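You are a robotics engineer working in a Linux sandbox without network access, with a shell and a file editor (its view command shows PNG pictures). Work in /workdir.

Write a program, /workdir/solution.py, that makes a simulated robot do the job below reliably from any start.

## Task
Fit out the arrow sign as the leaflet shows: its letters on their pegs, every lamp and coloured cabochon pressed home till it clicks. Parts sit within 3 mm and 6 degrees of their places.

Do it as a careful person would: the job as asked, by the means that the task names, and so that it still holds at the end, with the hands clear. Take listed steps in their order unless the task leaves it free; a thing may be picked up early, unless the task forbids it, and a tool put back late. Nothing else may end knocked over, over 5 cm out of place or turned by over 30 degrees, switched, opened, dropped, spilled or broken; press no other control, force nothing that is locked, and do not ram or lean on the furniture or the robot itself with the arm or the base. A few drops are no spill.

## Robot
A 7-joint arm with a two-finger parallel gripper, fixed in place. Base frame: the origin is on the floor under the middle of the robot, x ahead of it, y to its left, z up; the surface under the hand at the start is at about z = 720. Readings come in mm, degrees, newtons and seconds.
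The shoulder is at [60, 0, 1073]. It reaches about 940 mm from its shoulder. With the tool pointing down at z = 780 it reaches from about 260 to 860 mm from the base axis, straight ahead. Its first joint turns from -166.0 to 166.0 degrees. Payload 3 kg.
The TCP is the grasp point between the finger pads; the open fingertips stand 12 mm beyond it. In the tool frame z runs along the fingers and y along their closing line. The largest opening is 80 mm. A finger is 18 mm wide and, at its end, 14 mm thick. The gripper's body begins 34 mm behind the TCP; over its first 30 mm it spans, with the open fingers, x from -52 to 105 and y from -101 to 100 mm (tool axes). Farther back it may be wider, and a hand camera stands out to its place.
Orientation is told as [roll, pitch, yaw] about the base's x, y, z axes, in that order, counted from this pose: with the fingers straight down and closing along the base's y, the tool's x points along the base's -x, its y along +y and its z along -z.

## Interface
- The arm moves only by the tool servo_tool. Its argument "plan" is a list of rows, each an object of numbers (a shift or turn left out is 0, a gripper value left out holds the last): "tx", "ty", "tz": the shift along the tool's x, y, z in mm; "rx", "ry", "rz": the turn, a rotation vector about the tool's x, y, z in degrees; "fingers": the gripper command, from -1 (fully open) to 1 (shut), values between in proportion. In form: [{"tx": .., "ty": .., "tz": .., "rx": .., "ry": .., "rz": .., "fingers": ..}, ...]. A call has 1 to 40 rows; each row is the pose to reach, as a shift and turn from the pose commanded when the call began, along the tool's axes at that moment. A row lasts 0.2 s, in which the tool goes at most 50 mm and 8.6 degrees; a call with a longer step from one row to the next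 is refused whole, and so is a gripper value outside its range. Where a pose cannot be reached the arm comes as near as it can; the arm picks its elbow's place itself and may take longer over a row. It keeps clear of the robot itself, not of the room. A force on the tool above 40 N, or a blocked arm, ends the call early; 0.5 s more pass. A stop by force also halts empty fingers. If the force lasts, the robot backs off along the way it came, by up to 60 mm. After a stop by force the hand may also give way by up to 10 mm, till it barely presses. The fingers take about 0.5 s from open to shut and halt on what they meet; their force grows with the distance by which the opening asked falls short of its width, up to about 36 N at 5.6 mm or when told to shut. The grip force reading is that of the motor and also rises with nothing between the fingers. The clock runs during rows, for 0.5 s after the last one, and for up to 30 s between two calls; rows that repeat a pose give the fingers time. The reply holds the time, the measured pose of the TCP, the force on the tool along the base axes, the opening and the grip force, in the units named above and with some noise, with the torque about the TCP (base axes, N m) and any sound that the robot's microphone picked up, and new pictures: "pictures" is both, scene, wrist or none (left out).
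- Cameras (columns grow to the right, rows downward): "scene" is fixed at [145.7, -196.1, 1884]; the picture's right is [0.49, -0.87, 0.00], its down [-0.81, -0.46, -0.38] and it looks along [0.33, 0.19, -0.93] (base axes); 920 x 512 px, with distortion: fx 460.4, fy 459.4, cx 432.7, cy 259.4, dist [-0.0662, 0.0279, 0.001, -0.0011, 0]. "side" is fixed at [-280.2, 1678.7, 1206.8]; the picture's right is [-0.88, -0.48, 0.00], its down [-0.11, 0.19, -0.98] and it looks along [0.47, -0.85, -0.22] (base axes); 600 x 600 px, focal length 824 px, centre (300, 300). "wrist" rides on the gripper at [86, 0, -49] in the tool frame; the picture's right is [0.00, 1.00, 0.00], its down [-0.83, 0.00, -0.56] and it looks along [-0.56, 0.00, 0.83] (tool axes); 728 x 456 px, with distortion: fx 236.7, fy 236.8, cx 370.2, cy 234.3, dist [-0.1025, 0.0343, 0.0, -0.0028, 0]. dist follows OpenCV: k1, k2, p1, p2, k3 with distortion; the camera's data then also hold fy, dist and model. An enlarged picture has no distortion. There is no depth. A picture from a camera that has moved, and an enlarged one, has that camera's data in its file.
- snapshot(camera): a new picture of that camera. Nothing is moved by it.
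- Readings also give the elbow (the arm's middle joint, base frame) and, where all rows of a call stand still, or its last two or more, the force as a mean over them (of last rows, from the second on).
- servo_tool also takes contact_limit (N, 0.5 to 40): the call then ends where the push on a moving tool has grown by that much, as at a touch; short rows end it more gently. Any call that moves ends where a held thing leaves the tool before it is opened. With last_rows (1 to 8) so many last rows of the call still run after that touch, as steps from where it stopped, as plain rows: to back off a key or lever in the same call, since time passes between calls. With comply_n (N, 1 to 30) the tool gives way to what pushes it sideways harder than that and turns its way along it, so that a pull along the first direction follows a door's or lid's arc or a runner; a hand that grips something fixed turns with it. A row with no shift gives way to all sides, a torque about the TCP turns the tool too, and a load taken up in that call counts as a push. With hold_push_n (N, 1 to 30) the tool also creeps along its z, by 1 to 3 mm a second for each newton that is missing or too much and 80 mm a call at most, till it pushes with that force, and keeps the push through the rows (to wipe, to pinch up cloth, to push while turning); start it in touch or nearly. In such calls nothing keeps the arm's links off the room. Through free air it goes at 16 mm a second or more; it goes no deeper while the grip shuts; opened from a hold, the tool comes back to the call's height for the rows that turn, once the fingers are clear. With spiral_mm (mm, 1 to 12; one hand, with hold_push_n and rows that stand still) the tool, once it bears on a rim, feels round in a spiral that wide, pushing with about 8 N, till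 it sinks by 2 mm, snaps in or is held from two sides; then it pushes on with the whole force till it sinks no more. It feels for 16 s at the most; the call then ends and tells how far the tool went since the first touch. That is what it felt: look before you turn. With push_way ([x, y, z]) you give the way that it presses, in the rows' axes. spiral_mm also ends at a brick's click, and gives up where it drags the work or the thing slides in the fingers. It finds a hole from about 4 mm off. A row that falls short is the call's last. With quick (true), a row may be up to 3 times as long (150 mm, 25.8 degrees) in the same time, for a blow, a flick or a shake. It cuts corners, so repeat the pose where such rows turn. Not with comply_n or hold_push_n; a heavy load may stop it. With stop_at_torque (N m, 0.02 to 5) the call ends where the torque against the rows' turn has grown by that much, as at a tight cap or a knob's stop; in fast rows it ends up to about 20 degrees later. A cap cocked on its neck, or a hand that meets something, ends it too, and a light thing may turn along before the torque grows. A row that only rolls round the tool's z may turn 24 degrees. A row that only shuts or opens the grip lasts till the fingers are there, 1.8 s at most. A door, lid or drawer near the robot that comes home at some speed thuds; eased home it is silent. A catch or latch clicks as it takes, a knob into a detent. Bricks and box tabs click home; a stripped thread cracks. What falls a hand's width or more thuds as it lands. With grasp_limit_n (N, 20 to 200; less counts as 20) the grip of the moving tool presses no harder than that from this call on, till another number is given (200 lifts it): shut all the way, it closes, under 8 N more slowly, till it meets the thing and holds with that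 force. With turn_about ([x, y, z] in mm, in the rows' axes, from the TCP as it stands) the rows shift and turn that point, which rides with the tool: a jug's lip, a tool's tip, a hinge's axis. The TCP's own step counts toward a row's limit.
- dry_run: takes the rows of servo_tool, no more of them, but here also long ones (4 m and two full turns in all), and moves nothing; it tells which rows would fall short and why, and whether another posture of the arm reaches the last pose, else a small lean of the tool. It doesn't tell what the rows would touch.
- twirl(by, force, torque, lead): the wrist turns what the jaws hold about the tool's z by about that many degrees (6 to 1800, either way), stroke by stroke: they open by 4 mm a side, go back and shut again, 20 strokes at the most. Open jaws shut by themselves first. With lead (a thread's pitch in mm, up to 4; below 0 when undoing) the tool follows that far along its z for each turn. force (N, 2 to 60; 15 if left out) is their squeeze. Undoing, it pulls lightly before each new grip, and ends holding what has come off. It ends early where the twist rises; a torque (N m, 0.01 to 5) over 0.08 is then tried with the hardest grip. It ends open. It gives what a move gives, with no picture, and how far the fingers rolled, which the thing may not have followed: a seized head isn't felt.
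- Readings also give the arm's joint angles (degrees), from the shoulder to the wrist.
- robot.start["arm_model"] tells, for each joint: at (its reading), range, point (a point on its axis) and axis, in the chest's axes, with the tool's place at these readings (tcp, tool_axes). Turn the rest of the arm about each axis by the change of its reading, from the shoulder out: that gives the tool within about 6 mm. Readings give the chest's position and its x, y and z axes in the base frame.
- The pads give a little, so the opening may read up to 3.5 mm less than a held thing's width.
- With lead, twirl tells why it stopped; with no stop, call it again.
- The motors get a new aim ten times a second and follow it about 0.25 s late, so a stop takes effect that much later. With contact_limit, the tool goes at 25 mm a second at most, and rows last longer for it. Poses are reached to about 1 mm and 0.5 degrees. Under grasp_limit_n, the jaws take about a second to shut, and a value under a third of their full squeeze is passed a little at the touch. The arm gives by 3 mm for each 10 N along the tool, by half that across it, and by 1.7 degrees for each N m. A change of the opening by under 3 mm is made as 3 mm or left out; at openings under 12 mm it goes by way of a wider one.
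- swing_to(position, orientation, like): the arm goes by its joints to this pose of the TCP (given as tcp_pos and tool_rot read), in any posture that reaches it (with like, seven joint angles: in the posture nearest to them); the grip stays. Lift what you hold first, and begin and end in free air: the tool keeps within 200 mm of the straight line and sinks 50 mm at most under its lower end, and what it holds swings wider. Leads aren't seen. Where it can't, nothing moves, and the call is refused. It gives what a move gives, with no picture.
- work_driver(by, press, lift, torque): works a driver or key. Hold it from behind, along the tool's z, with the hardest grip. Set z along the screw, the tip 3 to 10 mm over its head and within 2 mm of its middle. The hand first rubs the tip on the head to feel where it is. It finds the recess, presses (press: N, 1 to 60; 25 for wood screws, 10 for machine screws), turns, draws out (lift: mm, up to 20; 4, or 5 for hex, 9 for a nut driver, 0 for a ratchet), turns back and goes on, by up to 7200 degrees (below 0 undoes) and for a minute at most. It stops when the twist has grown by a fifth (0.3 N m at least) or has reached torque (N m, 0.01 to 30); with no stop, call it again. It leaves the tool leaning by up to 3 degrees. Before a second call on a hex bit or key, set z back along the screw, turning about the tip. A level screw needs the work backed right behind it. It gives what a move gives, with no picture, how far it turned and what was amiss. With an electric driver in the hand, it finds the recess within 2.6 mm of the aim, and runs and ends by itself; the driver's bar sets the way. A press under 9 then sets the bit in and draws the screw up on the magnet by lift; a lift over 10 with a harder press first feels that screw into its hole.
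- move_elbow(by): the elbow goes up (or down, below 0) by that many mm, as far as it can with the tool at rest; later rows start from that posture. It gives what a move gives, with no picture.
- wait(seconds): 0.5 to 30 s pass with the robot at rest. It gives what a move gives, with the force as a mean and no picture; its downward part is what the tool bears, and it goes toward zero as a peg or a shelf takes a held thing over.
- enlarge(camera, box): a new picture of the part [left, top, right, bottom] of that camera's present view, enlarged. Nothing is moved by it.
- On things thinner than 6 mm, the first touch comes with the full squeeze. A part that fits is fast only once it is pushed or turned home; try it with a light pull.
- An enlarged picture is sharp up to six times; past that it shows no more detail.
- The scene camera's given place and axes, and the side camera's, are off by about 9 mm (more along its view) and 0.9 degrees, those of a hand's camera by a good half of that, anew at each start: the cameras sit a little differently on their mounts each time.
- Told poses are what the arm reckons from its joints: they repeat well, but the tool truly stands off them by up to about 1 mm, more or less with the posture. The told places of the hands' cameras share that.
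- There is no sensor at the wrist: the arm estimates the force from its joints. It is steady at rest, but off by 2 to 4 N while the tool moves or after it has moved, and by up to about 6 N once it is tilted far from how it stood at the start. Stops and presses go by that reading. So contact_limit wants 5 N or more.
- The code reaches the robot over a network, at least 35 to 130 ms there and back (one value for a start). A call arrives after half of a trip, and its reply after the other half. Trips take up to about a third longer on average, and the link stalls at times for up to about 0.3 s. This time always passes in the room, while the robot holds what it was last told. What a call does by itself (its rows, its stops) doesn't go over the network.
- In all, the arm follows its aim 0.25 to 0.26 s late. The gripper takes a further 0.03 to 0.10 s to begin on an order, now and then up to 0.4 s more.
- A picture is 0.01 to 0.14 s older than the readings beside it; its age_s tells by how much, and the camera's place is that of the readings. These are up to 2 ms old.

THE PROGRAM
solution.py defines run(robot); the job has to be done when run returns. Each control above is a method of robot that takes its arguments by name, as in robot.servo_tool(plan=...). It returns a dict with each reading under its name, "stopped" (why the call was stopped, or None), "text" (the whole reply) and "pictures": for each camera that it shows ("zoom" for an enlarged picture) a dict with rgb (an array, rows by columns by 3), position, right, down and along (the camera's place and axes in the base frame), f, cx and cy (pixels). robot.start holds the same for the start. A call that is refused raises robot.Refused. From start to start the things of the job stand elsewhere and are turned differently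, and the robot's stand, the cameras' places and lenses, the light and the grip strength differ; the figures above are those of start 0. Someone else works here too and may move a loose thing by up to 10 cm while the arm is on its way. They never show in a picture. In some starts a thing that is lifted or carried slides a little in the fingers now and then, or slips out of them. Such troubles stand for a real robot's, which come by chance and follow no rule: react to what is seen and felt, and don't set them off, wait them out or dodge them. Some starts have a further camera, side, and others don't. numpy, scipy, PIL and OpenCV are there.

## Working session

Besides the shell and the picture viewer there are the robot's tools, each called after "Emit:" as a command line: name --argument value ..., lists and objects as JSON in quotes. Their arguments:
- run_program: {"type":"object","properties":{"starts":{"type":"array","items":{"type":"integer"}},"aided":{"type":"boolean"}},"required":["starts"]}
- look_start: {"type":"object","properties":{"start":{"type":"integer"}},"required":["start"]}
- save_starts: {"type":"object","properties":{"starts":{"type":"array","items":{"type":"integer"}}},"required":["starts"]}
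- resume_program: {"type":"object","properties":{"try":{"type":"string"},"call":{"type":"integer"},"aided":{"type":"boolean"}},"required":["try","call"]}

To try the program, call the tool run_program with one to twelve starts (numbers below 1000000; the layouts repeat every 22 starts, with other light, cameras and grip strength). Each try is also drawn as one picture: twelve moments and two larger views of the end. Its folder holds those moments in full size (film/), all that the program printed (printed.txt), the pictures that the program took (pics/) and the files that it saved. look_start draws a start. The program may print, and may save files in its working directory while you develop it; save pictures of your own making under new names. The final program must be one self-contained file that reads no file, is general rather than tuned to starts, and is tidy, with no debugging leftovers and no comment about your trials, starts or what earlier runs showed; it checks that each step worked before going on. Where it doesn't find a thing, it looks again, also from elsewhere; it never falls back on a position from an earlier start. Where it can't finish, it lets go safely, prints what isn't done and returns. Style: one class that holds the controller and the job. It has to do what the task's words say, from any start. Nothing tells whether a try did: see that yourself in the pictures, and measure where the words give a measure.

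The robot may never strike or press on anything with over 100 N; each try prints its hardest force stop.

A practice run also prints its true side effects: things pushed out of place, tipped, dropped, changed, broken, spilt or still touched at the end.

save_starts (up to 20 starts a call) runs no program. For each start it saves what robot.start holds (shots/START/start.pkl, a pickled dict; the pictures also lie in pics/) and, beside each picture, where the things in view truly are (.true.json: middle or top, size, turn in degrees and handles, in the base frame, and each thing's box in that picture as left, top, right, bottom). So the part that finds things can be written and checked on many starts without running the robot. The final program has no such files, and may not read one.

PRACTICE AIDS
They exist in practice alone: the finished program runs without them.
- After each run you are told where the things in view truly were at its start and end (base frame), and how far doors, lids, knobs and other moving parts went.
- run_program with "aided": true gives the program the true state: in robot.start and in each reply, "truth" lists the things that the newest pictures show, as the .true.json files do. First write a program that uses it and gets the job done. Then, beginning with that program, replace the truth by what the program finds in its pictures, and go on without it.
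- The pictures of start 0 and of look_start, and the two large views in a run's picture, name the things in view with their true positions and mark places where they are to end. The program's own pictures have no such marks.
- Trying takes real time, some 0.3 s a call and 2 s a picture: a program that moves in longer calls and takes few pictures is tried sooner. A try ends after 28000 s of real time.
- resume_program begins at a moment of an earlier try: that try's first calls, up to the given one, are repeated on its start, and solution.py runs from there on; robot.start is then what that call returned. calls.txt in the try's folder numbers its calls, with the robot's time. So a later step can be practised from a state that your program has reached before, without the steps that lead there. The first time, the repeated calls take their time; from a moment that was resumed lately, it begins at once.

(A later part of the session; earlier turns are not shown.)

```bash
cd /workdir && cat src/d_arm.py src/e_job.py
```

```text
# ---------------------------------------------------------------- arm and hand

UPPER_ARM, FOREARM, WRIST_TO_TCP = np.array([(82.5, 0, 316), (-82.5, 0, 384), (-88, 0, 207)])
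POINTING_DOWN = pitched(180)
FULLY_OPEN = 80.0
HOVER = 90.0
# Spheres (x, y, z, radius): the hand's in tool axes, the forearm's about the wrist.
HAND_SPHERES = np.vstack([
    np.insert(points, 3, radius, axis=1) for points, radius in [
        (lattice((-20, 0, 20), np.linspace(-102, 102, 13), (-34,)), 1),
        (lattice((-24, 24), np.linspace(-100, 100, 6), (-66, -98)), 2),
        (lattice((-52,), (-25, -8, 8, 25), (-50, -72, -95)), 1),
        (np.array([(x, y, z) for x, z in [(99, -56), (113, -78), (93, -92), (78, -70)] for y in (-14, 0, 14)]), 1),
        (lattice((45, 65), (0,), (-82,)), 12),
        (lattice((0,), (0,), (-135, -175, -215, -255)), 49),
        (lattice((45,), (0,), (-150,)), 38)]])
FOREARM_SPHERES = np.array([(0, 0, 0, 62), (0, 78, 0, 52), (0, 85, -70, 44), (0, 60, -140, 52),
                            (0, 20, -210, 60), (0, 0, -290, 64), (0, 0, -370, 80)], float)


def finger_points(opening):
    """Points on both fingers, in tool axes, for one or many openings."""
    profile = [(0, 12), (7, 12), (14, 12), (0, 3), (14, 3), (14, -4), (20, -12), (0, -21), (26, -21)]
    points = np.array([(x, side * y, z) for side in (-1, 1) for x in (-9, 0, 9) for y, z in profile], float)
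    outwards = np.repeat([(0, -0.5, 0), (0, 0.5, 0)], len(points) // 2, axis=0)
    return points + np.multiply.outer(opening, outwards)


def about(axis, angle):
    """Rotation matrices about the y (1) or z (2) axis; the angle in radians."""
    first, second = (axis + 1) % 3, (axis + 2) % 3
    matrix = np.zeros(np.shape(angle) + (3, 3))
    matrix[..., axis, axis] = 1
    matrix[..., first, first] = matrix[..., second, second] = np.cos(angle)
    matrix[..., second, first] = np.sin(angle)
    matrix[..., first, second] = -matrix[..., second, first]
    return matrix


def forward(arm, joints):
    """Poses of the forearm (at the wrist) and of the tool."""
    turns = [about(2 - k % 2, np.radians(joints[..., k])) for k in range(7)]
    upper = turns[0] @ turns[1] @ turns[2]
    forearm = pose(arm.shoulder + upper @ UPPER_ARM + upper @ turns[3] @ FOREARM)
    forearm[..., :3, :3] = upper @ turns[3] @ turns[4]
    hand = forearm[..., :3, :3] @ turns[5]
    tool = pose(forearm[..., :3, 3] + hand @ WRIST_TO_TCP)
    tool[..., :3, :3] = hand @ turns[6]
    return forearm, tool


def postures(arm, tools, last_joint):
    """Joint angles [tool, choice, 7] that reach the tool poses with these angles of the last joint; else NaN."""
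    hand = tools[:, None, :3, :3] @ about(2, -np.radians(last_joint))
    wrist = tools[:, None, :3, 3] - arm.shoulder - hand @ WRIST_TO_TCP
    lengths = np.linalg.norm([UPPER_ARM, FOREARM], axis=1)
    straight = np.arctan2(UPPER_ARM[0], UPPER_ARM[2]) - np.arctan2(FOREARM[0], FOREARM[2])
    seen_from_hand = np.einsum("...ji,...j->...i", hand, -wrist)
    with np.errstate(invalid="ignore"):
        elbow = straight + np.arccos(((wrist ** 2).sum(-1) - (lengths ** 2).sum()) / (2 * lengths.prod()))
        seen_from_forearm = -(about(1, -elbow) @ UPPER_ARM + FOREARM)
        roll = np.arcsin(-seen_from_hand[..., 1] / seen_from_forearm[..., 0])
    joints = np.full((2,) + roll.shape + (7,), np.nan)
    ok = np.isfinite(roll)
    x, _, z = seen_from_forearm[ok].T
    for branch, fifth in enumerate([roll[ok], np.copysign(np.pi, roll[ok]) - roll[ok]]):
        sixth = np.arctan2(x * np.cos(fifth), z) - np.arctan2(seen_from_hand[ok, 0], seen_from_hand[ok, 2])
        sixth = (sixth + np.pi / 2) % (2 * np.pi) - np.pi / 2
        upper = hand[ok] @ about(1, -sixth) @ about(2, -fifth) @ about(1, -elbow[ok])
        lean = np.where(upper[:, 2, 0] < 0, 1, -1)
        joints[branch, ok] = np.degrees(np.column_stack([
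            np.arctan2(lean * upper[:, 1, 2], lean * upper[:, 0, 2]), lean * np.arccos(upper[:, 2, 2].clip(-1, 1)),
            np.arctan2(lean * upper[:, 2, 1], -lean * upper[:, 2, 0]), elbow[ok], fifth, sixth,
            np.radians(np.broadcast_to(last_joint, ok.shape)[ok])]))
    return np.concatenate(joints, axis=1)


def strain(arm, joints):
    """How awkward postures are: near a joint's stop, stretched, folded or twisted. Infinite if impossible."""
    room = np.minimum(joints - arm.low, arm.high - joints)
    cost = (np.maximum(0, 1 - room / (30, 15, 30, 15, 30, 20, 40)) ** 2).sum(-1) * 3
    cost += (np.maximum(0, 55 - joints[..., 3]) / 20) ** 2 + (np.maximum(0, joints[..., 5] - 110) / 30) ** 2
    cost += (np.maximum(0, joints[..., 3] - 148) / 9) ** 2 + (np.minimum(0, joints[..., 1]) / 30) ** 2
    cost += (joints[..., 2] / 65) ** 2 + (joints[..., 4] / 130) ** 2
    return np.where(room.min(-1) > 2, cost, np.inf)


def clearance_map(solids, frame, cell=1.5, corner=(-600, -780), size=(1020, 920)):
    """For each height that occurs, the level distance to the nearest solid that is as high."""
    to_frame = inverse(frame)
    heights = np.ceil(relief([carried(to_frame, solid) for solid in solids], corner, cell, size) - 0.25)
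    levels = np.unique(heights)[1:]
    distances = [cv2.convertScaleAbs(cv2.distanceTransform((heights < top).astype(np.uint8), cv2.DIST_L2, 5),
                                     alpha=2 * cell) for top in levels]
    return Record(to_frame=to_frame, corner=corner, cell=cell, levels=levels, half_mm=np.dstack(distances))


def level_distances(field, local):
    column, row = np.moveaxis(((local[..., :2] - field.corner) / field.cell).round().astype(int), -1, 0)
    rows, columns = field.half_mm.shape[:2]
    return field.half_mm[row.clip(0, rows - 1), column.clip(0, columns - 1)] * np.float32(0.5)


def clearance(field, points):
    """Distances from points to the table and to what stands on it."""
    local = carried(field.to_frame, points).astype(np.float32)
    above = np.maximum(local[..., 2:] - field.levels, 0)
    return np.minimum(np.sqrt((level_distances(field, local) ** 2 + above ** 2).min(-1)), local[..., 2])


def sphere_room(field, places, spheres):
    return (clearance(field, carried(places, spheres[:, :3])) - spheres[:, 3]).min(-1)


def finger_room(field, tools, openings):
    """Heights are known better than sideways places, so the fingertips may go close over a surface."""
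    return clearance(field, carried(tools, finger_points(openings)) + 4.5 * UP).min(-1)


def tightness(room, least, ample):
    return np.where(room < least, np.inf, 2.5 * np.maximum(0, (ample - room) / (ample - least)) ** 2)


def rate(arm, field, tools, openings, rise):
    """The cost of bringing the tool straight down to each pose from `rise` above, and the posture up there."""
    costs, joints = np.full(len(tools), np.inf), np.full((len(tools), 7), np.nan)
    openings = np.broadcast_to(openings, costs.shape)
    candidates = np.flatnonzero((tools[:, 2, 2] < -0.35) & (np.linalg.norm(tools[:, :3, 3] - arm.shoulder, axis=1) < 970))
    last_joint = np.arange(arm.low[6] + 4, arm.high[6], 5)
    for chunk in np.array_split(candidates, len(candidates) // 400 + 1):
        cost = tightness(sphere_room(field, tools[chunk], HAND_SPHERES), 3, 16)
        cost += tightness(finger_room(field, tools[chunk], openings[chunk]), 1.4, 6)
        chunk, cost = chunk[np.isfinite(cost)], cost[np.isfinite(cost)]
        if not len(chunk):
            continue
        low, high = postures(arm, tools[chunk], last_joint), postures(arm, raised(tools[chunk], rise), last_joint)
        effort = np.maximum(strain(arm, low), strain(arm, high)) + (np.nan_to_num(high - low)[..., 2:] ** 2).sum(-1) / 4000
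        best = np.arange(len(chunk)), effort.argmin(1)
        forearms = forward(arm, np.nan_to_num(low[best]))[0]
        costs[chunk] = cost + effort[best] + tightness(sphere_room(field, forearms, FOREARM_SPHERES), 10, 40)
        joints[chunk] = high[best]
    return costs, joints


def flat_grasps(kind):
    """Pinches of a lying part, also skewed and lopsided ones that will only do to carry it to a better place."""
    form = SHAPES[kind]
    filled = relief([carried(form.rests[0], solid) for solid in form.solids], (-50, -50), 0.5, (201, 201))
    footprint = np.argwhere(filled > 0)[:, ::-1] * 0.5 - 50
    variants = [(skew, 0) for skew in (0, -12, 12, -24, 24, -36, 36)] + [(0, -2.7), (0, 2.7)]
    for (x, y, yaw, doubt), (skew, offset) in itertools.product(GRIPS[kind], variants):
        pads = pose((x, y, 0)) @ yawed(yaw + skew)
        along, across, _ = carried(inverse(pads), level(footprint, 0)).T
        low, high = np.percentile(across[np.abs(along) < 9.5], (0, 100))
        width, awry = high - low - 0.5, (skew / 24) ** 2 + abs(offset)
        for flip, lean in itertools.product((0, 180), range(-40, 56, 10 if awry else 5)):
            height = 1.5 + 12 * np.cos(np.radians(lean)) + 9 * abs(np.sin(np.radians(lean)))
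            tool = pads @ pose((0, (low + high) / 2 + offset, height)) @ yawed(flip) @ POINTING_DOWN @ pitched(lean)
            exact = doubt < 1 and not awry
            yield inverse(form.rests[0]) @ tool, width, width + (9 if exact else 7), doubt + awry, exact


def round_grasps():
    """Grips round a cabochon's ribs, also ones that stop short of its middle to gain reach."""
    for lean, flip, short in itertools.product(range(-175, 181, 5), (0, 180), (0, 7, 13)):
        tool = yawed(flip) @ pose((np.sign(lean) * short, 0, 26)) @ POINTING_DOWN @ pitched(lean)
        if not short or 30 <= abs(lean) <= 55:
            yield tool, 43.5, 52.5, (short / 7) ** 2, not short


def grasp_table(kind):
    """Ways to hold a part: tool poses in its own axes, with its width there and how unsure each is."""
    columns = map(np.array, zip(*(round_grasps() if kind in COLOURS else flat_grasps(kind))))
    return Record(**dict(zip(("tools", "widths", "openings", "doubts", "exact"), columns)))


# The middle of the pads (x, y) on a lying part, their direction, and how unsure the grip is.
GRIPS = {"L": [(-17, 4, 90, 0), (-17, 24, 90, 0.4), (14, -25, 0, 0.4), (0, -25, 90, 0.6), (-17, 0, 0, 0.8)],
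         "T": [(0, -6, 90, 0), (0, -24, 90, 0.5), (0, 25, 90, 0.4), (0, 0, 0, 0.8), (20, 25, 0, 1), (-20, 25, 0, 1)],
         "O": [(0, 0, 90, 0), (0, 0, 0, 0.3), (0, 16, 90, 0.5), (0, -16, 90, 0.5)],
         "lamp": [(16, 0, 0, 0), (10, 0, 0, 0.1), (21, 0, 0, 1), (4, 0, 0, 1), (-10, 0, 0, 1.5),
                  (7.5, 0, 90, 1), (7.5, 3.5, 90, 1.5), (7.5, -3.5, 90, 1.5)]}
GRASPS = {kind: grasp_table(kind) for step in STEPS for kind in step}


def look_alikes(kind, place):
    """The poses that cannot be told from this one."""
    if kind == "O":
        return place @ yawed(np.array([0, 180]))
    if kind not in LETTER_HOLES and abs(place[2, 2]) > 0.7:
        return place @ yawed(np.arange(0, 360, 15))
    return place[None]


# ---------------------------------------------------------------- controller and job

SHARP = 0.7  # mm per pixel
TOUCH, FEELING, FIRM = 7.0, 10.0, 32.0  # N
STIFFNESS = 3.2  # N per mm
PATIENCE = 5
DETOUR = 6.0
LINE_OF_SIGHT = np.array([-np.sin(np.radians(20)), 0, np.cos(np.radians(20))])


class Setback(Exception):
    """An attempt did not work out; another way may."""


class Refusal(Setback):
    """The robot would not do what it was asked."""


class SignFitter:
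    def __init__(self, robot):
        self.robot = robot
        self.held = None
        self.clicked = False
        self.read(robot.start)
        model = robot.start["arm_model"]
        low, high = np.array(model["range"], float).T
        self.arm = Record(shoulder=np.add(robot.start["chest position"], model["point"][0]), low=low, high=high)
        self.lens = robot.start["pictures"]["wrist"]
        self.told_mount = inverse(self.tool) @ view_of(self.lens).eye
        self.mount_error = np.eye(4)
        self.table = TABLE_GUESS
        self.sign = self.rack = self.leaflet = self.attempted = None
        self.upset = False
        self.parts, self.seats, self.shunned = [], [], []

    # ------------------------------------------------------------ moving

    def call(self, control, **arguments):
        try:
            reply = getattr(self.robot, control)(**arguments)
        except self.robot.Refused as refusal:
            raise Refusal(f"{control} was refused: {refusal}") from refusal
        if "tcp_pos" in reply:
            self.read(reply)
        return reply

    def read(self, reply):
        self.tool = pose(reply["tcp_pos"])
        self.tool[:3, :3] = Rotation.from_euler("xyz", reply["tool_rot"], degrees=True).as_matrix()
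        self.tool = self.tool @ POINTING_DOWN
        self.joints, self.width, self.force = np.array(reply["joint angles"]), reply["width"], np.array(reply["force"])
        self.clicked |= "snap" in str(reply.get("heard"))
        if self.held and self.width < self.held.least_width:
            kind, self.held = self.held.kind, None
            raise Setback(f"the {kind} left the fingers")

    def shift(self, shift, turn=(0, 0, 0), pace=40, opening=None, **options):
        """One straight move in tool axes, `pace` mm a row. True if nothing stopped it."""
        rows = int(np.clip(np.ceil(max(np.linalg.norm(shift) / pace, np.linalg.norm(turn) / 8)), 1, 40))
        fingers = {} if opening is None else {"fingers": float(1 - 2 * min(opening, FULLY_OPEN) / FULLY_OPEN)}
        plan = [dict(zip(("tx", "ty", "tz", "rx", "ry", "rz"), (np.r_[shift, turn] * (row + 1) / rows).tolist()), **fingers)
                for row in range(rows)]
        return not self.call("servo_tool", plan=plan, **options)["stopped"]

    def move(self, target, **options):
        return self.shift(*step_between(self.tool, target), **options)

    def slide(self, offset, **options):
        """A move along the base's axes that keeps the tool's orientation."""
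        return self.shift(offset @ self.tool[:3, :3], **options)

    def grip(self, opening):
        self.shift((0, 0, 0), opening=opening)

    def settle(self, point, goal, tolerance):
        """Small corrections till a point that rides with the tool is at the goal."""
        for _ in range(3):
            error = goal - carried(self.tool, [point])[0]
            if np.linalg.norm(error) < tolerance:
                return
            self.slide(error, pace=10)

    def field(self, without=None):
        """The clearance map of all that is known; till the leaflet is found, all at its height is shunned."""
        x, y, z = self.arm.shoulder
        solids = [lathe([(92, self.table), (92, z + 60)], (x, y)),
                  lattice((x - 260, x + 92), (y - 145, y + 145), (self.table, self.table + 22))]
        for thing in [self.sign, self.rack, self.leaflet] + self.parts:
            if thing and thing is not without:
                solids += solids_of(thing)
        if not self.leaflet:
            solids.append(lattice((-2000, 2000), (-2000, 2000), (self.table, self.table + 280)))
        return clearance_map(solids, raised(self.sign.pose, -SIGN_HEIGHT) if self.sign else pose((200, 0, self.table)))

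    def room(self, field, joints):
        """The least clearance of the forearm, the hand and what it holds, for each posture."""
        forearms, tools = forward(self.arm, joints)
        riders = [HAND_SPHERES, np.insert(finger_points(self.width)[::2], 3, 0, axis=1)]
        if self.held:
            load = carried(self.held.pose, np.vstack(SHAPES[self.held.kind].solids))
            riders.append(np.insert(load[::len(load) // 16], 3, 3, axis=1))
        return np.minimum(sphere_room(field, tools, np.vstack(riders)), sphere_room(field, forearms, FOREARM_SPHERES))

    def route(self, goal):
        """Postures to swing through, the last one being the goal."""
        field, shares = self.field(), np.linspace(0, 1, 25)[:, None]
        needed = min(30, 0.8 * self.room(field, np.array([self.joints, goal])).min())
        lifts = [np.array([0, -back, 0, fold, 0, 0, 0], float) for back in (0, 8, 16, 28, 42) for fold in (0, -12, 15, -28, 35)]
        for lift in sorted(lifts, key=np.linalg.norm):
            for vias in ([(self.joints + goal) / 2 + lift], [self.joints + lift, goal + lift]):
                stops = [self.joints, *np.clip(vias, self.arm.low + 5, self.arm.high - 5), goal]
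                paths = np.array([start + shares * (end - start) for start, end in zip(stops, stops[1:])])
                if self.room(field, paths).min() > needed:
                    return stops[1:] if lift.any() else [goal]
        raise Setback("there is no free way there")

    def swing(self, goal):
        """Swings by the joints, in pieces so short that the tool keeps near a straight line and the robot agrees."""
        shares = np.linspace(0, 1, 9)[:, None]
        tools = forward(self.arm, self.joints + shares * (goal - self.joints))[1]
        path = tools[:, :3, 3]
        bulge = np.linalg.norm(path - path[0] - shares * (path[-1] - path[0]), axis=1).max()
        if bulge < 150 and path[:, 2].min() > path[[0, -1], 2].min() - 35:
            angles = Rotation.from_matrix((tools[-1] @ POINTING_DOWN)[:3, :3]).as_euler("xyz", degrees=True)
            try:
                self.call("swing_to", position=path[-1].tolist(), orientation=angles.tolist(), like=goal.tolist())
                if apart(self.tool, tools[-1]) > 10 or np.abs(goal - self.joints).max() > 40:
                    raise Setback("the swing went astray")
                return
            except Refusal:
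                log("  refused", self.joints.round(), goal.round())
                if np.abs(goal - self.joints).max() < 15:
                    raise
        self.swing((self.joints + goal) / 2)
        self.swing(goal)

    def travel(self, goal):
        if np.abs(goal - self.joints).max() > 1:
            for stop in self.route(goal):
                self.swing(stop)

    # ------------------------------------------------------------ looking

    def look(self, centre=None, radius=0.0):
        """A wrist picture: all of it, or enlarged about a place."""
        rows, columns = self.lens["rgb"].shape[:2]
        box = np.array([0, 0, columns, rows])
        if centre is not None:
            local = carried(inverse(self.tool @ self.told_mount @ self.mount_error), [centre])
            camera = np.array([[self.lens["f"], 0, self.lens["cx"]], [0, self.lens["fy"], self.lens["cy"]], [0, 0, 1]])
            middle = cv2.projectPoints(local, np.zeros(3), np.zeros(3), camera, np.array(self.lens["dist"]))[0].ravel()
            half = box[2:] * np.clip(radius * self.lens["f"] / max(local[0, 2], 1) / rows, 1 / 12, 1 / 2)
            middle = np.clip(middle, half, box[2:] - half)
            box = np.r_[middle - half, middle + half].round().astype(int)
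        view = view_of(self.call("enlarge", camera="wrist", box=box.tolist())["pictures"]["zoom"])
        view.eye = view.told_eye @ self.mount_error
        fingers = np.split(carried(self.tool, finger_points(self.width)), 2)
        tips = [finger[finger_points(0)[:len(finger), 2] > -5] for finger in fingers]
        roots = [finger[finger_points(0)[:len(finger), 2] < 0] for finger in fingers]
        return behind(view, tips + roots + [carried(self.tool, lattice((-20, 20), (-102, 102), (-34, -40)))], margin=3)

    def go_and_see(self, point, distance, leans=(20, 5, 35, -10, 50), yaw=None):
        """Brings the wrist camera to where it has that point in the free part of its picture."""
        grid = lattice(range(0, 360, 15), leans, (0,))
        spot = self.told_mount[:3, 3] + distance * LINE_OF_SIGHT
        tools = pose(point) @ yawed(grid[:, 0]) @ POINTING_DOWN @ pitched(grid[:, 1]) @ pose(-spot)
        costs, joints = rate(self.arm, self.field(), tools, FULLY_OPEN, 0)
        costs += self.shunning(tools) + np.abs(grid[:, 1] - leans[0]) / 8
        if yaw is None:
            costs += np.abs(np.nan_to_num(joints) - self.joints).max(1) / 100
        else:
            costs += np.abs((grid[:, 0] - yaw + 180) % 360 - 180) / 20
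        for choice in np.argsort(costs)[:min(3, np.isfinite(costs).sum())]:
            try:
                self.travel(joints[choice])
                return True
            except Setback as setback:
                print(f"Another viewpoint is needed: {setback}.")
                self.shunned.append(tools[choice])
        return False

    def shunning(self, tools):
        """An extra cost for tool poses like those that went wrong before."""
        return sum(4.0 * ((apart(tools, bad) < 15) & (twist(tools, bad) < 12)) for bad in self.shunned)

    def sign_in(self, view, centre, half):
        """The fit of the sign in a picture, if it shows there."""
        ground = ground_grid((*centre[:2], self.table), half, 5)
        fits = [fit(view, "sign", place @ SHAPES["sign"].rests[0], ANYHOW, (12, 8, 4, 2))
                for _, place in matches(view, "sign", ground, 5, turn_step=4, margin=25, most=3)]
        best = max(fits, key=lambda result: result.agrees * result.visible, default=None)
        return best if best and best.agrees > 0.6 and best.visible > 0.55 else None

    def find_sign(self):
        """Finds the sign with the wrist camera, trying first where the scene camera shows something like it."""
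        rows, columns = self.robot.start["pictures"]["scene"]["rgb"].shape[:2]
        scene = view_of(self.call("enlarge", camera="scene", box=[0, 0, columns, rows])["pictures"]["zoom"])
        likely = matches(scene, "sign", ground_grid((300, 0, self.table), 900, 5), 5, turn_step=5, margin=25, most=1)
        places = [carried(place, [(176, 0, 0)])[0] for _, place in likely]
        places += [carried(yawed(angle), [(520, 0, self.table)])[0] for angle in (0, 45, -45, 90, -90)]
        for place in places:
            if self.go_and_see(place, 450):
                view = self.look()
                found = self.sign_in(view, place, 500)
                if found:
                    self.sign = Record(kind="sign", pose=found.pose)
                    return view, found.marks
        raise Setback("the sign was not found")

    def on_table(self, x, y):
        """A place on the table, given along the sign's axes."""
        return carried(self.sign.pose, [(x, y, -SIGN_HEIGHT)])[0]

    def calibrate(self, first_sight):
        """Measures the sign from several sides, and with it how the wrist camera really sits on its mount."""
        sights = [first_sight]
        facing = np.degrees(np.arctan2(*(self.on_table(176, 0) - self.arm.shoulder)[1::-1]))
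        for distance, lean, yaw in [(340, 45, 80), (330, -10, 0), (300, 30, -90), (260, 0, 60), (380, 20, -40)]:
            if len(sights) < 5 and self.go_and_see(self.on_table(168, 0), distance, (lean, lean + 12, lean - 12), facing + yaw):
                view = self.look(self.on_table(168, 0), 200)
                found = self.sign_in(view, self.on_table(176, 0), 300)
                sights += [(view, found.marks)] if found else []
        if len(sights) < 4:
            raise Setback("the sign was not seen from enough sides")

        def unknowns(x):
            return pose(x[:3], x[3:6]), self.sign.pose @ pose(x[6:9], x[9:])

        def residuals(x):
            mount_error, sign = unknowns(x)
            return np.concatenate([misfit(view, marks, sign, view.told_eye @ mount_error) for view, marks in sights])

        self.sign.pose = pose(self.sign.pose[:3, 3]) @ yawed(heading(self.sign.pose))
        x = np.zeros(12)
        for _ in range(4):
            x = solve(residuals, np.array([10, 10, 10, 1, 1, 1, 30, 30, 30, 0.01, 0.01, 2]), x)
        left = np.median(np.abs(residuals(x)))
        self.mount_error, self.sign.pose = unknowns(x)
        self.table = self.sign.pose[2, 3] - SIGN_HEIGHT
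        log("calibrated", x[:6].round(1), left.round(2), self.sign.pose[:3, 3].round(1), round(heading(self.sign.pose), 1), len(sights))

    def note_leaflet(self, view):
        places = around(raised(self.sign.pose, -SIGN_HEIGHT), range(-200, 560, 12), range(150, 480, 10), range(-30, 31, 5))
        place = match_leaflet(view, places)[1]
        score, place = match_leaflet(view, around(place, range(-15, 16, 3), range(-15, 16, 3), range(-6, 7)))
        log("leaflet", score, (inverse(self.sign.pose) @ place)[:3, 3].round())
        if score > 0.8:
            self.leaflet = Record(kind="leaflet", pose=place)
        return score > 0.8

    def find_leaflet(self):
        for x, y in [(176, 200), (176, 100), (0, 200), (350, 200)]:
            if self.go_and_see(self.on_table(x, y), 480) and self.note_leaflet(self.look()):
                return
        raise Setback("the leaflet was not found")

    def note_rack(self, view, centre):
        for _, place in matches(view, "rack", ground_grid(centre, 400, 4), 4, turn_step=5, margin=15, least=0.7, most=2):
            found = fit(view, "rack", place @ SHAPES["rack"].rests[0], RESTING, (8, 4, 2))
            if found.agrees > 0.6 and found.visible > 0.7:
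                log("rack", found.agrees, (inverse(self.sign.pose) @ found.pose)[:3, 3].round(1))
                self.rack = Record(kind="rack", pose=found.pose)
                return

    def scan(self, view, centre, half):
        """Notes the loose parts that a picture shows about a place."""
        view = behind(view, solids_of(self.leaflet) + self.fittings())
        beside_fixtures = behind(view, self.fixtures(), margin=1)
        ground = ground_grid(centre, half, 2)
        supports = [carried(self.sign.pose, solid) for solid in SHAPES["sign"].board] + (solids_of(self.rack) if self.rack else [])
        ground[..., 2] = relief(supports, ground[0, 0, :2], 2, ground.shape[1::-1], self.table)
        sightings = []
        for kind, sight in [(kind, view) for kind in GRASPS] + [("lamp", beside_fixtures)]:
            if any(seat.kind == kind and not seat.filled for seat in self.seats):
                fits = [(score, fit_resting(sight, kind, place)) for score, place in matches(sight, kind, ground, 2)]
                fits += [(0.6, fit(sight, kind, part.pose, RESTING, (5, 3, 1.5))) for part in self.loose(kind)]
                sightings += [Record(kind=kind, pose=found.pose, seat=None, score=score * found.agrees * found.visible,
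                                     blur=apart(view.eye, found.pose) / view.f)
                              for score, found in fits if found.agrees > 0.55 and found.visible > 0.6]
        taken = list(carried(self.sign.pose, level(list(SOCKETS), 7)))
        for sighting in sorted(sightings, key=lambda part: -part.score - 0.3 * (part.kind != "lamp")):
            middle = middle_of(sighting)
            if np.linalg.norm((taken - middle)[:, :2], axis=1).min() > 20 and np.linalg.norm((middle - self.arm.shoulder)[:2]) < 950:
                taken.append(middle)
                self.note_part(sighting)

    def note_part(self, sighting):
        """Adds a part, or lets the better of two sightings at one place stand."""
        known = next((part for part in self.parts if not part.seat
                      and np.linalg.norm((middle_of(part) - middle_of(sighting))[:2]) < 18), None)
        if known is None:
            self.parts.append(sighting)
        elif sighting.score / max(sighting.blur, SHARP) ** 0.5 > known.score / max(known.blur, SHARP) ** 0.5:
            if sighting.blur <= SHARP or known.blur > SHARP:
                vars(known).update(vars(sighting))

    def loose(self, kind):
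        return [part for part in self.parts if part.kind == kind and not part.seat]

    def fixtures(self):
        return [solid for thing in (self.sign, self.rack) if thing for solid in solids_of(thing)]

    def fittings(self):
        """The solids of the parts that are on their seats."""
        return [solid for part in self.parts if part.seat for solid in solids_of(part)]

    def look_over(self, place, distance, radius=None):
        """Looks down on a place and notes what lies about it."""
        if self.go_and_see(place, distance):
            view = self.look(place, radius) if radius else self.look()
            if not self.rack:
                self.note_rack(view, place)
            self.scan(view, np.r_[place[:2], self.table], 1.3 * radius if radius else 0.9 * distance)

    def sharpen(self):
        """Looks closely at each loose part that is only roughly known, and forgets those that are not there."""
        while part := next((part for part in self.parts if part.blur > SHARP), None):
            for distance, radius in [(210, 115), (150, 75)]:
                if part.blur > SHARP:
                    part.blur = np.inf
                    self.look_over(middle_of(part), distance, radius)
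            if part.blur > SHARP:
                log("forgotten", part.kind, part.pose[:3, 3].round())
                self.parts = [other for other in self.parts if other is not part]

    def survey(self):
        for x, y in [(-270, -70), (-270, 240), (130, 170), (530, 240), (530, -70), (130, -130), (-72, 0)]:
            self.look_over(self.on_table(x, y), 380)

    def prepare(self):
        self.slide(max(0, self.table + 340 - self.tool[2, 3]) * UP, opening=FULLY_OPEN)
        view, marks = self.find_sign()
        if not self.note_leaflet(view):
            self.find_leaflet()
        self.calibrate((view, marks))
        view.eye = view.told_eye @ self.mount_error
        if not self.note_leaflet(view):
            self.find_leaflet()
        self.note_rack(view, self.on_table(0, 0))
        self.lay_out_seats()
        self.survey()
        things = np.vstack([solid for thing in [self.sign, self.leaflet] + self.parts for solid in solids_of(thing)])
        self.tabletop = cv2.convexHull(things[:, :2].astype(np.float32))
```

```bash
cd /workdir && cat src/f_plan.py src/g_handle.py src/z_run.py dev_full.py
```

```text
    # ------------------------------------------------------------ planning

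    def lay_out_seats(self):
        places = [(kind, (x, 0, 0)) for x, kind in LETTERS.items()]
        places += [("lamp", (*socket, SOCKET_HEIGHT)) for socket in SOCKETS]
        places += [(colour, (*socket, 0.5)) for socket, colour in SOCKETS.items()]
        self.seats = [Record(kind=kind, pose=self.sign.pose @ pose(place), filled=False, setbacks=0, suspect=False) for kind, place in places]

    def holds(self, field, kind, place, chosen):
        """For all grasps of a part at this place: the cost (infinite if not chosen), the part's pose and the posture."""
        grasps, alikes = GRASPS[kind], look_alikes(kind, place)
        tools = alikes[:, None] @ grasps.tools
        lean = np.degrees(np.arccos(-tools[..., 2, 2].clip(-1, 1)))
        tried = chosen & (lean < 70)
        costs, joints = np.full(lean.shape, np.inf), np.zeros(lean.shape + (7,))
        openings = np.broadcast_to(grasps.openings, lean.shape)
        costs[tried], joints[tried] = rate(self.arm, field, tools[tried], openings[tried], HOVER)
        costs += (lean / (70 if kind == "lamp" else 35)) ** 2 + grasps.doubts / 2 + self.shunning(tools)
        best = costs.argmin(0), np.arange(costs.shape[1])
        return Record(costs=costs[best], poses=alikes[best[0]], joints=joints[best])

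    def free_places(self, field, kind):
        """Poses for setting a part down where the table is bare and easy to reach."""
        points = lattice(np.arange(-700, 900, 25), np.arange(-800, 900, 25), (self.table,))
        inside = np.array([cv2.pointPolygonTest(self.tabletop, point, True) > 35 for point in points[:, :2].tolist()])
        room = level_distances(field, carried(field.to_frame, points))[:, 0]
        merit = np.minimum(room, 100) - np.abs(np.linalg.norm((points - self.arm.shoulder)[:, :2], axis=1) - 520) / 6
        spots = []
        for index in np.argsort(-merit):
            if inside[index] and room[index] > 48 and all(np.linalg.norm(points[index] - spot) > 120 for spot in spots):
                spots.append(points[index])
        return [pose(spot) @ yawed(angle) @ SHAPES[kind].rests[0]
                for spot in spots[:3] for angle in range(0, SHAPES[kind].turns, 30)]

    def plan(self, seat):
        """The cheapest way to bring a part to the seat, or else to a place from which that is easy."""
        kind, field = seat.kind, self.field()
        at_seat = self.holds(field, kind, seat.pose, GRASPS[kind].exact)
        seatable = np.isfinite(at_seat.costs)

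        def way(part, start, end, extra, seat=None):
            grasp = np.argmin(start.costs + end.costs)
            return Record(cost=start.costs[grasp] + end.costs[grasp] + extra, kind=kind, part=part, grasp=grasp, seat=seat,
                          start=Record(pose=start.poses[grasp], joints=start.joints[grasp]),
                          end=Record(pose=end.poses[grasp], joints=end.joints[grasp]))

        ways = [way(part, self.holds(self.field(without=part), kind, part.pose, seatable), at_seat, 0, seat)
                for part in self.loose(kind)]
        if not any(direct.cost < at_seat.costs.min() + DETOUR for direct in ways):
            onward = [((self.holds(field, kind, place, seatable).costs + at_seat.costs).min(), place)
                      for place in self.free_places(field, kind)]
            for part in self.loose(kind):
                start = self.holds(self.field(without=part), kind, part.pose, True)
                best = start.costs < min(start.costs.min() + 2, np.sort(start.costs)[40])
                ways += [way(part, start, self.holds(field, kind, place, best), cost + DETOUR / 2)
                         for cost, place in sorted(onward, key=lambda entry: entry[0])[:12]]
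        cheapest = min(ways, key=lambda option: option.cost, default=None)
        return cheapest if cheapest and np.isfinite(cheapest.cost) else None

    # ------------------------------------------------------------ handling

    def lower(self, height, pace):
        """Goes straight down till the tool is at that height, but no farther than to a touch."""
        return self.slide((height - self.tool[2, 3]) * UP, pace=pace, contact_limit=TOUCH)

    def ease_off(self, idle_force):
        for _ in range(3):
            if self.force[2] - idle_force > 4:
                self.slide((self.force[2] - idle_force - 1) / STIFFNESS * UP, pace=4)

    def push_home(self, idle_force):
        """Pushes down bit by bit till it clicks or the push is firm."""
        for _ in range(12):
            missing = FIRM - (self.force[2] - idle_force)
            if self.clicked or missing < 0:
                break
            self.slide(-np.clip(missing / 8, 1, 3) * UP, pace=1.5)
        log("  pushed", self.clicked, (self.force - idle_force * UP).round(), self.tool[2, 3].round(1))

    def let_go(self, place):
        held, self.held = self.held, None
        self.grip(held.opening)
        self.parts.append(Record(kind=held.kind, pose=place, seat=None, score=1, blur=np.inf))
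        self.slide(HOVER * UP)
        self.grip(FULLY_OPEN)

    def confirm(self, part):
        """Checks from the hover pose that a part still lies where it did, unless it is out of sight from here."""
        view = behind(self.look(middle_of(part), 60), self.fittings())
        for sight in (view, behind(view, self.fixtures())):
            found = fit(sight, part.kind, part.pose, RESTING, (2.5, 1.5))
            if found.agrees > 0.6 and found.visible > 0.6:
                part.pose = found.pose
                return
        log("  not seen", round(found.agrees, 2), round(found.visible, 2))
        if found.agrees < 0.45 and found.visible > 0.3:
            part.blur = np.inf
            raise Setback(f"the {part.kind} is not where it was")

    def pick_up(self, way):
        part, grasps = way.part, GRASPS[way.part.kind]
        grasp, width, opening = grasps.tools[way.grasp], grasps.widths[way.grasp], grasps.openings[way.grasp]
        self.attempted = way.start.pose @ grasp
        self.travel(way.start.joints)
        self.confirm(part)
        alikes = look_alikes(part.kind, part.pose)
        target = alikes[twist(alikes, way.start.pose).argmin()] @ grasp
        field = self.field(without=part)
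        log("  seen", *np.round(step_between(self.attempted, target), 1), "room", finger_room(field, target, opening).round(1))
        if (apart(target, self.attempted) > 8 or twist(target, self.attempted) > 12 or part.kind != way.kind
                or finger_room(field, target, opening) < 0.6 or sphere_room(field, target, HAND_SPHERES) < 1.5):
            raise Setback(f"the {part.kind} needs another grasp")
        self.move(raised(target, 42), opening=opening)
        self.settle((0, 0, 0), raised(target, 42)[:3, 3], 0.4)
        self.lower(target[2, 3], pace=5)
        part.blur = np.inf
        error = step_between(target, self.tool)[0]
        if np.linalg.norm(error) > 3:
            raise Setback("the fingers met something")
        self.grip(0)
        log("  gripped", error.round(1), round(width, 1), self.width, self.force)
        if not (-5 < self.width - width < 2 if grasps.exact[way.grasp] else 6 < self.width < opening - 1):
            self.grip(opening)
            raise Setback(f"the {part.kind} was not caught")
        self.parts = [other for other in self.parts if other is not part]
        self.held = Record(kind=part.kind, pose=pose(-error * (1, 0, 1)) @ inverse(grasp), grasp=way.grasp,
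                           opening=opening, least_width=5)
        self.slide(12 * UP, pace=6)
        self.slide((HOVER - 12) * UP, pace=20)

    def set_down(self, end):
        """Lays the held part on the table."""
        target = end.pose @ GRASPS[self.held.kind].tools[self.held.grasp]
        self.attempted = target
        self.travel(end.joints)
        self.slide((target[2, 3] + 25 - self.tool[2, 3]) * UP, pace=15, contact_limit=TOUCH)
        self.lower(target[2, 3], pace=2.5)
        log("  set down", (self.tool[2, 3] - target[2, 3]).round(1), self.width)
        self.let_go(end.pose)

    def set_aside(self):
        field, kind, grasp = self.field(), self.held.kind, self.held.grasp
        chosen = np.arange(len(GRASPS[kind].tools)) == grasp
        options = [self.holds(field, kind, place, chosen) for place in self.free_places(field, kind)]
        best = min(options, key=lambda option: option.costs[grasp], default=None)
        if not best or np.isinf(best.costs[grasp]):
            raise Setback(f"there is no place for the {kind}")
        self.set_down(Record(pose=best.poses[grasp], joints=best.joints[grasp]))

    def aim(self, place):
        """Sees the held part and the sign in one picture, and gives the tool's pose for the part to be at its place."""
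        held = self.held
        view = self.look(self.tool[:3, 3], 70)
        if held.kind != "lamp":
            found = fit(view, held.kind, self.tool @ held.pose, IN_HAND, (6, 4, 2.5, 1.5), pivot=self.tool)
            log("  in hand", round(found.agrees, 2), *np.round(step_between(np.eye(4), inverse(self.tool) @ found.pose @ inverse(held.pose)), 1))
            if found.agrees > 0.5:
                held.pose = inverse(self.tool) @ found.pose
        view = behind(view, self.fittings() + solids_of(Record(kind=held.kind, pose=self.tool @ held.pose)))
        sign = fit(view, "sign", self.sign.pose, NEARLY_KNOWN, (2.5, 1.5), pivot=pose(place[:3, 3]))
        if sign.agrees > 0.6:
            seen = sign.pose @ inverse(self.sign.pose) @ place
            log("  sign", round(sign.agrees, 2), len(sign.marks), (seen - place)[:3, 3].round(1))
            place = seen
        return place @ inverse(held.pose)

    def line_up(self, place, height):
        """Brings the held part exactly over its place, and gives the tool's pose for the part to be there."""
        home = place @ inverse(self.held.pose)
        self.slide((home[2, 3] + height - self.tool[2, 3]) * UP, pace=12, contact_limit=TOUCH)
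        for _ in range(3):
            home = self.aim(place)
            shift, turn = step_between(self.tool, raised(home, height))
            if np.linalg.norm(turn) > 0.8:
                self.shift(shift, turn, pace=10)
            self.settle(self.held.pose[:3, 3], raised(home @ self.held.pose, height)[:3, 3], 0.25)
            if np.linalg.norm(shift) < 3 and np.linalg.norm(turn) < 3:
                break
        return home

    def feel_for_hole(self, reach):
        """Bears lightly on the rim and circles till the held part sinks in."""
        down = -UP @ self.tool[:3, :3]
        reply = self.call("servo_tool", plan=[{}] * 3, hold_push_n=FEELING, spiral_mm=reach, push_way=down.tolist())
        log("  spiral", reply["stopped"], self.force.round())

    def put_in(self, way):
        """Takes the held part to its seat, lowers it in and pushes it home."""
        seat, (entry, height) = way.seat, ENTRIES[way.kind]
        self.attempted = way.end.pose @ GRASPS[way.kind].tools[way.grasp]
        self.travel(way.end.joints)
        self.clicked, seat.suspect = False, True
        for reach in (4, 7):
            home = self.line_up(way.end.pose, height)
            if height > entry + 15:
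                self.lower(home[2, 3] + entry + 6, pace=5)
                self.settle((0, 0, 0), home[:3, 3] + (entry + 6) * UP, 0.3)
            idle_force = self.force[2]
            self.lower(home[2, 3] - 0.5, pace=1.5)
            log("  lowered", (self.tool[:3, 3] - home[:3, 3]).round(1), self.clicked, self.width)
            if entry - 7 < self.tool[2, 3] - home[2, 3] < entry + 9:
                self.feel_for_hole(reach)
                log("  felt", (self.tool[:3, 3] - home[:3, 3]).round(1), self.clicked, self.width)
            if self.clicked or self.tool[2, 3] - home[2, 3] < entry - 5:
                break
            self.slide((home[2, 3] + height - self.tool[2, 3]) * UP, pace=10)
        else:
            seat.suspect = False
            raise Setback(f"the {way.kind} does not go in")
        if way.kind not in LETTER_HOLES:
            self.push_home(idle_force)
        self.ease_off(idle_force)
        self.let_go(seat.pose)

    def press(self, seat):
        """Presses on a part with the tips of the shut fingers."""
        top = np.vstack(solids_of(seat))[:, 2].max()
        grid = lattice(range(0, 360, 15), (0, -10, 10), (0,))
        tools = pose(np.r_[seat.pose[:2, 3], top + 12]) @ yawed(grid[:, 0]) @ POINTING_DOWN @ pitched(grid[:, 1])
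        costs, joints = rate(self.arm, self.field(), raised(tools, 5), 0, HOVER)
        best = np.argmin(costs + np.abs(grid[:, 1]) / 5 + np.abs(np.nan_to_num(joints) - self.joints).max(1) / 200)
        if np.isinf(costs[best]):
            raise Setback(f"the {seat.kind} cannot be pressed")
        self.travel(joints[best])
        self.move(raised(tools[best], 22), opening=0)
        self.settle((0, 0, 12), np.r_[seat.pose[:2, 3], top + 22], 0.4)
        idle_force, self.clicked = self.force[2], False
        self.lower(tools[best, 2, 3] - 2, pace=2)
        log("  pressing", (self.tool[2, 3] - tools[best, 2, 3]).round(1))
        if self.tool[2, 3] - tools[best, 2, 3] < 7:
            self.push_home(idle_force)
        self.slide(HOVER * UP)
        self.grip(FULLY_OPEN)

    def sits(self, seat):
        """Whether the right part is seen on that seat, from here or else from other sides."""
        middle = middle_of(seat)
        others = [solid for part in self.parts if part.seat and np.linalg.norm((part.pose - seat.pose)[:2, 3]) > 20
                  for solid in solids_of(part)]
        sockets = [carried(self.sign.pose, solid) for solid in SHAPES["sign"].sockets]
        for yaw in (None, 0, 120, 240):
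            if yaw is None or self.go_and_see(middle, 190, (-10, 0, 45), yaw):
                view = behind(self.look(middle, 55), others + sockets)
                found = fit(view, seat.kind, seat.pose, ON_SEAT, (4, 2.5, 1.5))
                log("  sits", round(found.agrees, 2), round(found.visible, 2), *np.round(step_between(seat.pose, found.pose), 1))
                if found.agrees > 0.55 and found.visible > 0.2 and apart(found.pose, seat.pose) < 3:
                    return True
        return False

    # ------------------------------------------------------------ the job

    def finish(self, seat):
        """Sees whether a part that has not been heard to click is on its seat, and if so presses it home."""
        if self.sits(seat):
            self.parts = [part for part in self.parts if part.seat or apart(part.pose, seat.pose) > 10]
            if seat.kind not in LETTER_HOLES:
                self.press(seat)
            self.note_filled(seat)
        seat.suspect = False

    def note_filled(self, seat):
        seat.filled = True
        self.parts.append(Record(kind=seat.kind, pose=seat.pose, seat=seat, score=1, blur=0))

    def fill(self, seat):
        """One move towards filling a seat."""
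        self.sharpen()
        way = self.plan(seat)
        if not way:
            self.survey()
            raise Setback(f"no {seat.kind} is within reach")
        log(seat.kind, (inverse(self.sign.pose) @ seat.pose)[:2, 3].round(), "from", (inverse(self.sign.pose) @ way.part.pose)[:2, 3].round(),
            "direct" if way.seat else "DETOUR", "cost %.1f doubt %.1f" % (way.cost, GRASPS[way.kind].doubts[way.grasp]),
            [round(float(np.degrees(np.arctan2(T[2, 0], -T[2, 2])))) for T in (e.pose @ GRASPS[way.kind].tools[way.grasp] for e in (way.start, way.end))])
        self.pick_up(way)
        if not way.seat:
            seat.setbacks += 0.5
            return self.set_down(way.end)
        self.put_in(way)
        if self.clicked:
            self.parts.pop()
            return self.note_filled(seat)
        self.finish(seat)
        if not seat.filled:
            raise Setback(f"the {seat.kind} is not on its seat")

    def recover(self):
        """Gets the hand clear and empty, and looks at what has become of the place."""
        place = np.r_[self.tool[:2, 3], self.table]
        if self.attempted is not None:
            self.shunned.append(self.attempted)
        self.attempted = None
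        if self.tool[2, 3] < self.table + 140:
            self.slide((self.table + 140 - self.tool[2, 3]) * UP, pace=20)
        if self.held:
            self.set_aside()
        self.grip(FULLY_OPEN)
        self.look_over(place, 260, 170)
        for seat in self.seats:
            if seat.suspect and not seat.filled:
                self.finish(seat)
        self.upset = False

    def work(self):
        self.prepare()
        for step in STEPS:
            seats = [seat for seat in self.seats if seat.kind in step]
            while not all(seat.filled for seat in seats):
                seat = min((seat for seat in seats if not seat.filled), key=lambda seat: int(seat.setbacks))
                if seat.setbacks >= PATIENCE:
                    raise Setback(f"a {seat.kind} could not be fitted")
                try:
                    self.recover() if self.upset else self.fill(seat)
                except Setback as setback:
                    log("SETBACK", setback)
                    seat.setbacks += 1
                    self.upset = True
        self.go_and_see(self.on_table(176, 0), 350)


def log(*words):
    print(*words)


def run(robot):
    SignFitter(robot).prepare()
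import sys,time,traceback,resource
sys.path.insert(0,'/workdir')
from harness import Rec
import fitter, numpy as np
def run(robot):
    f=open('log.txt','w'); r=Rec(robot)
    fitter.log=lambda *a:print(r.n,*a,file=f,flush=True)
    t=time.time(); j=fitter.SignFitter(r)
    try: j.work()
    except Exception: print(traceback.format_exc()[-400:])
    finally: r.save(state=dict(sign=j.sign,rack=j.rack,leaflet=j.leaflet,parts=j.parts,mount=j.mount_error))
    print('filled',sum(s.filled for s in j.seats),'real %.0f cpu %.0f mem %.0f'%(time.time()-t,time.process_time(),resource.getrusage(0).ru_maxrss/1e3))
```

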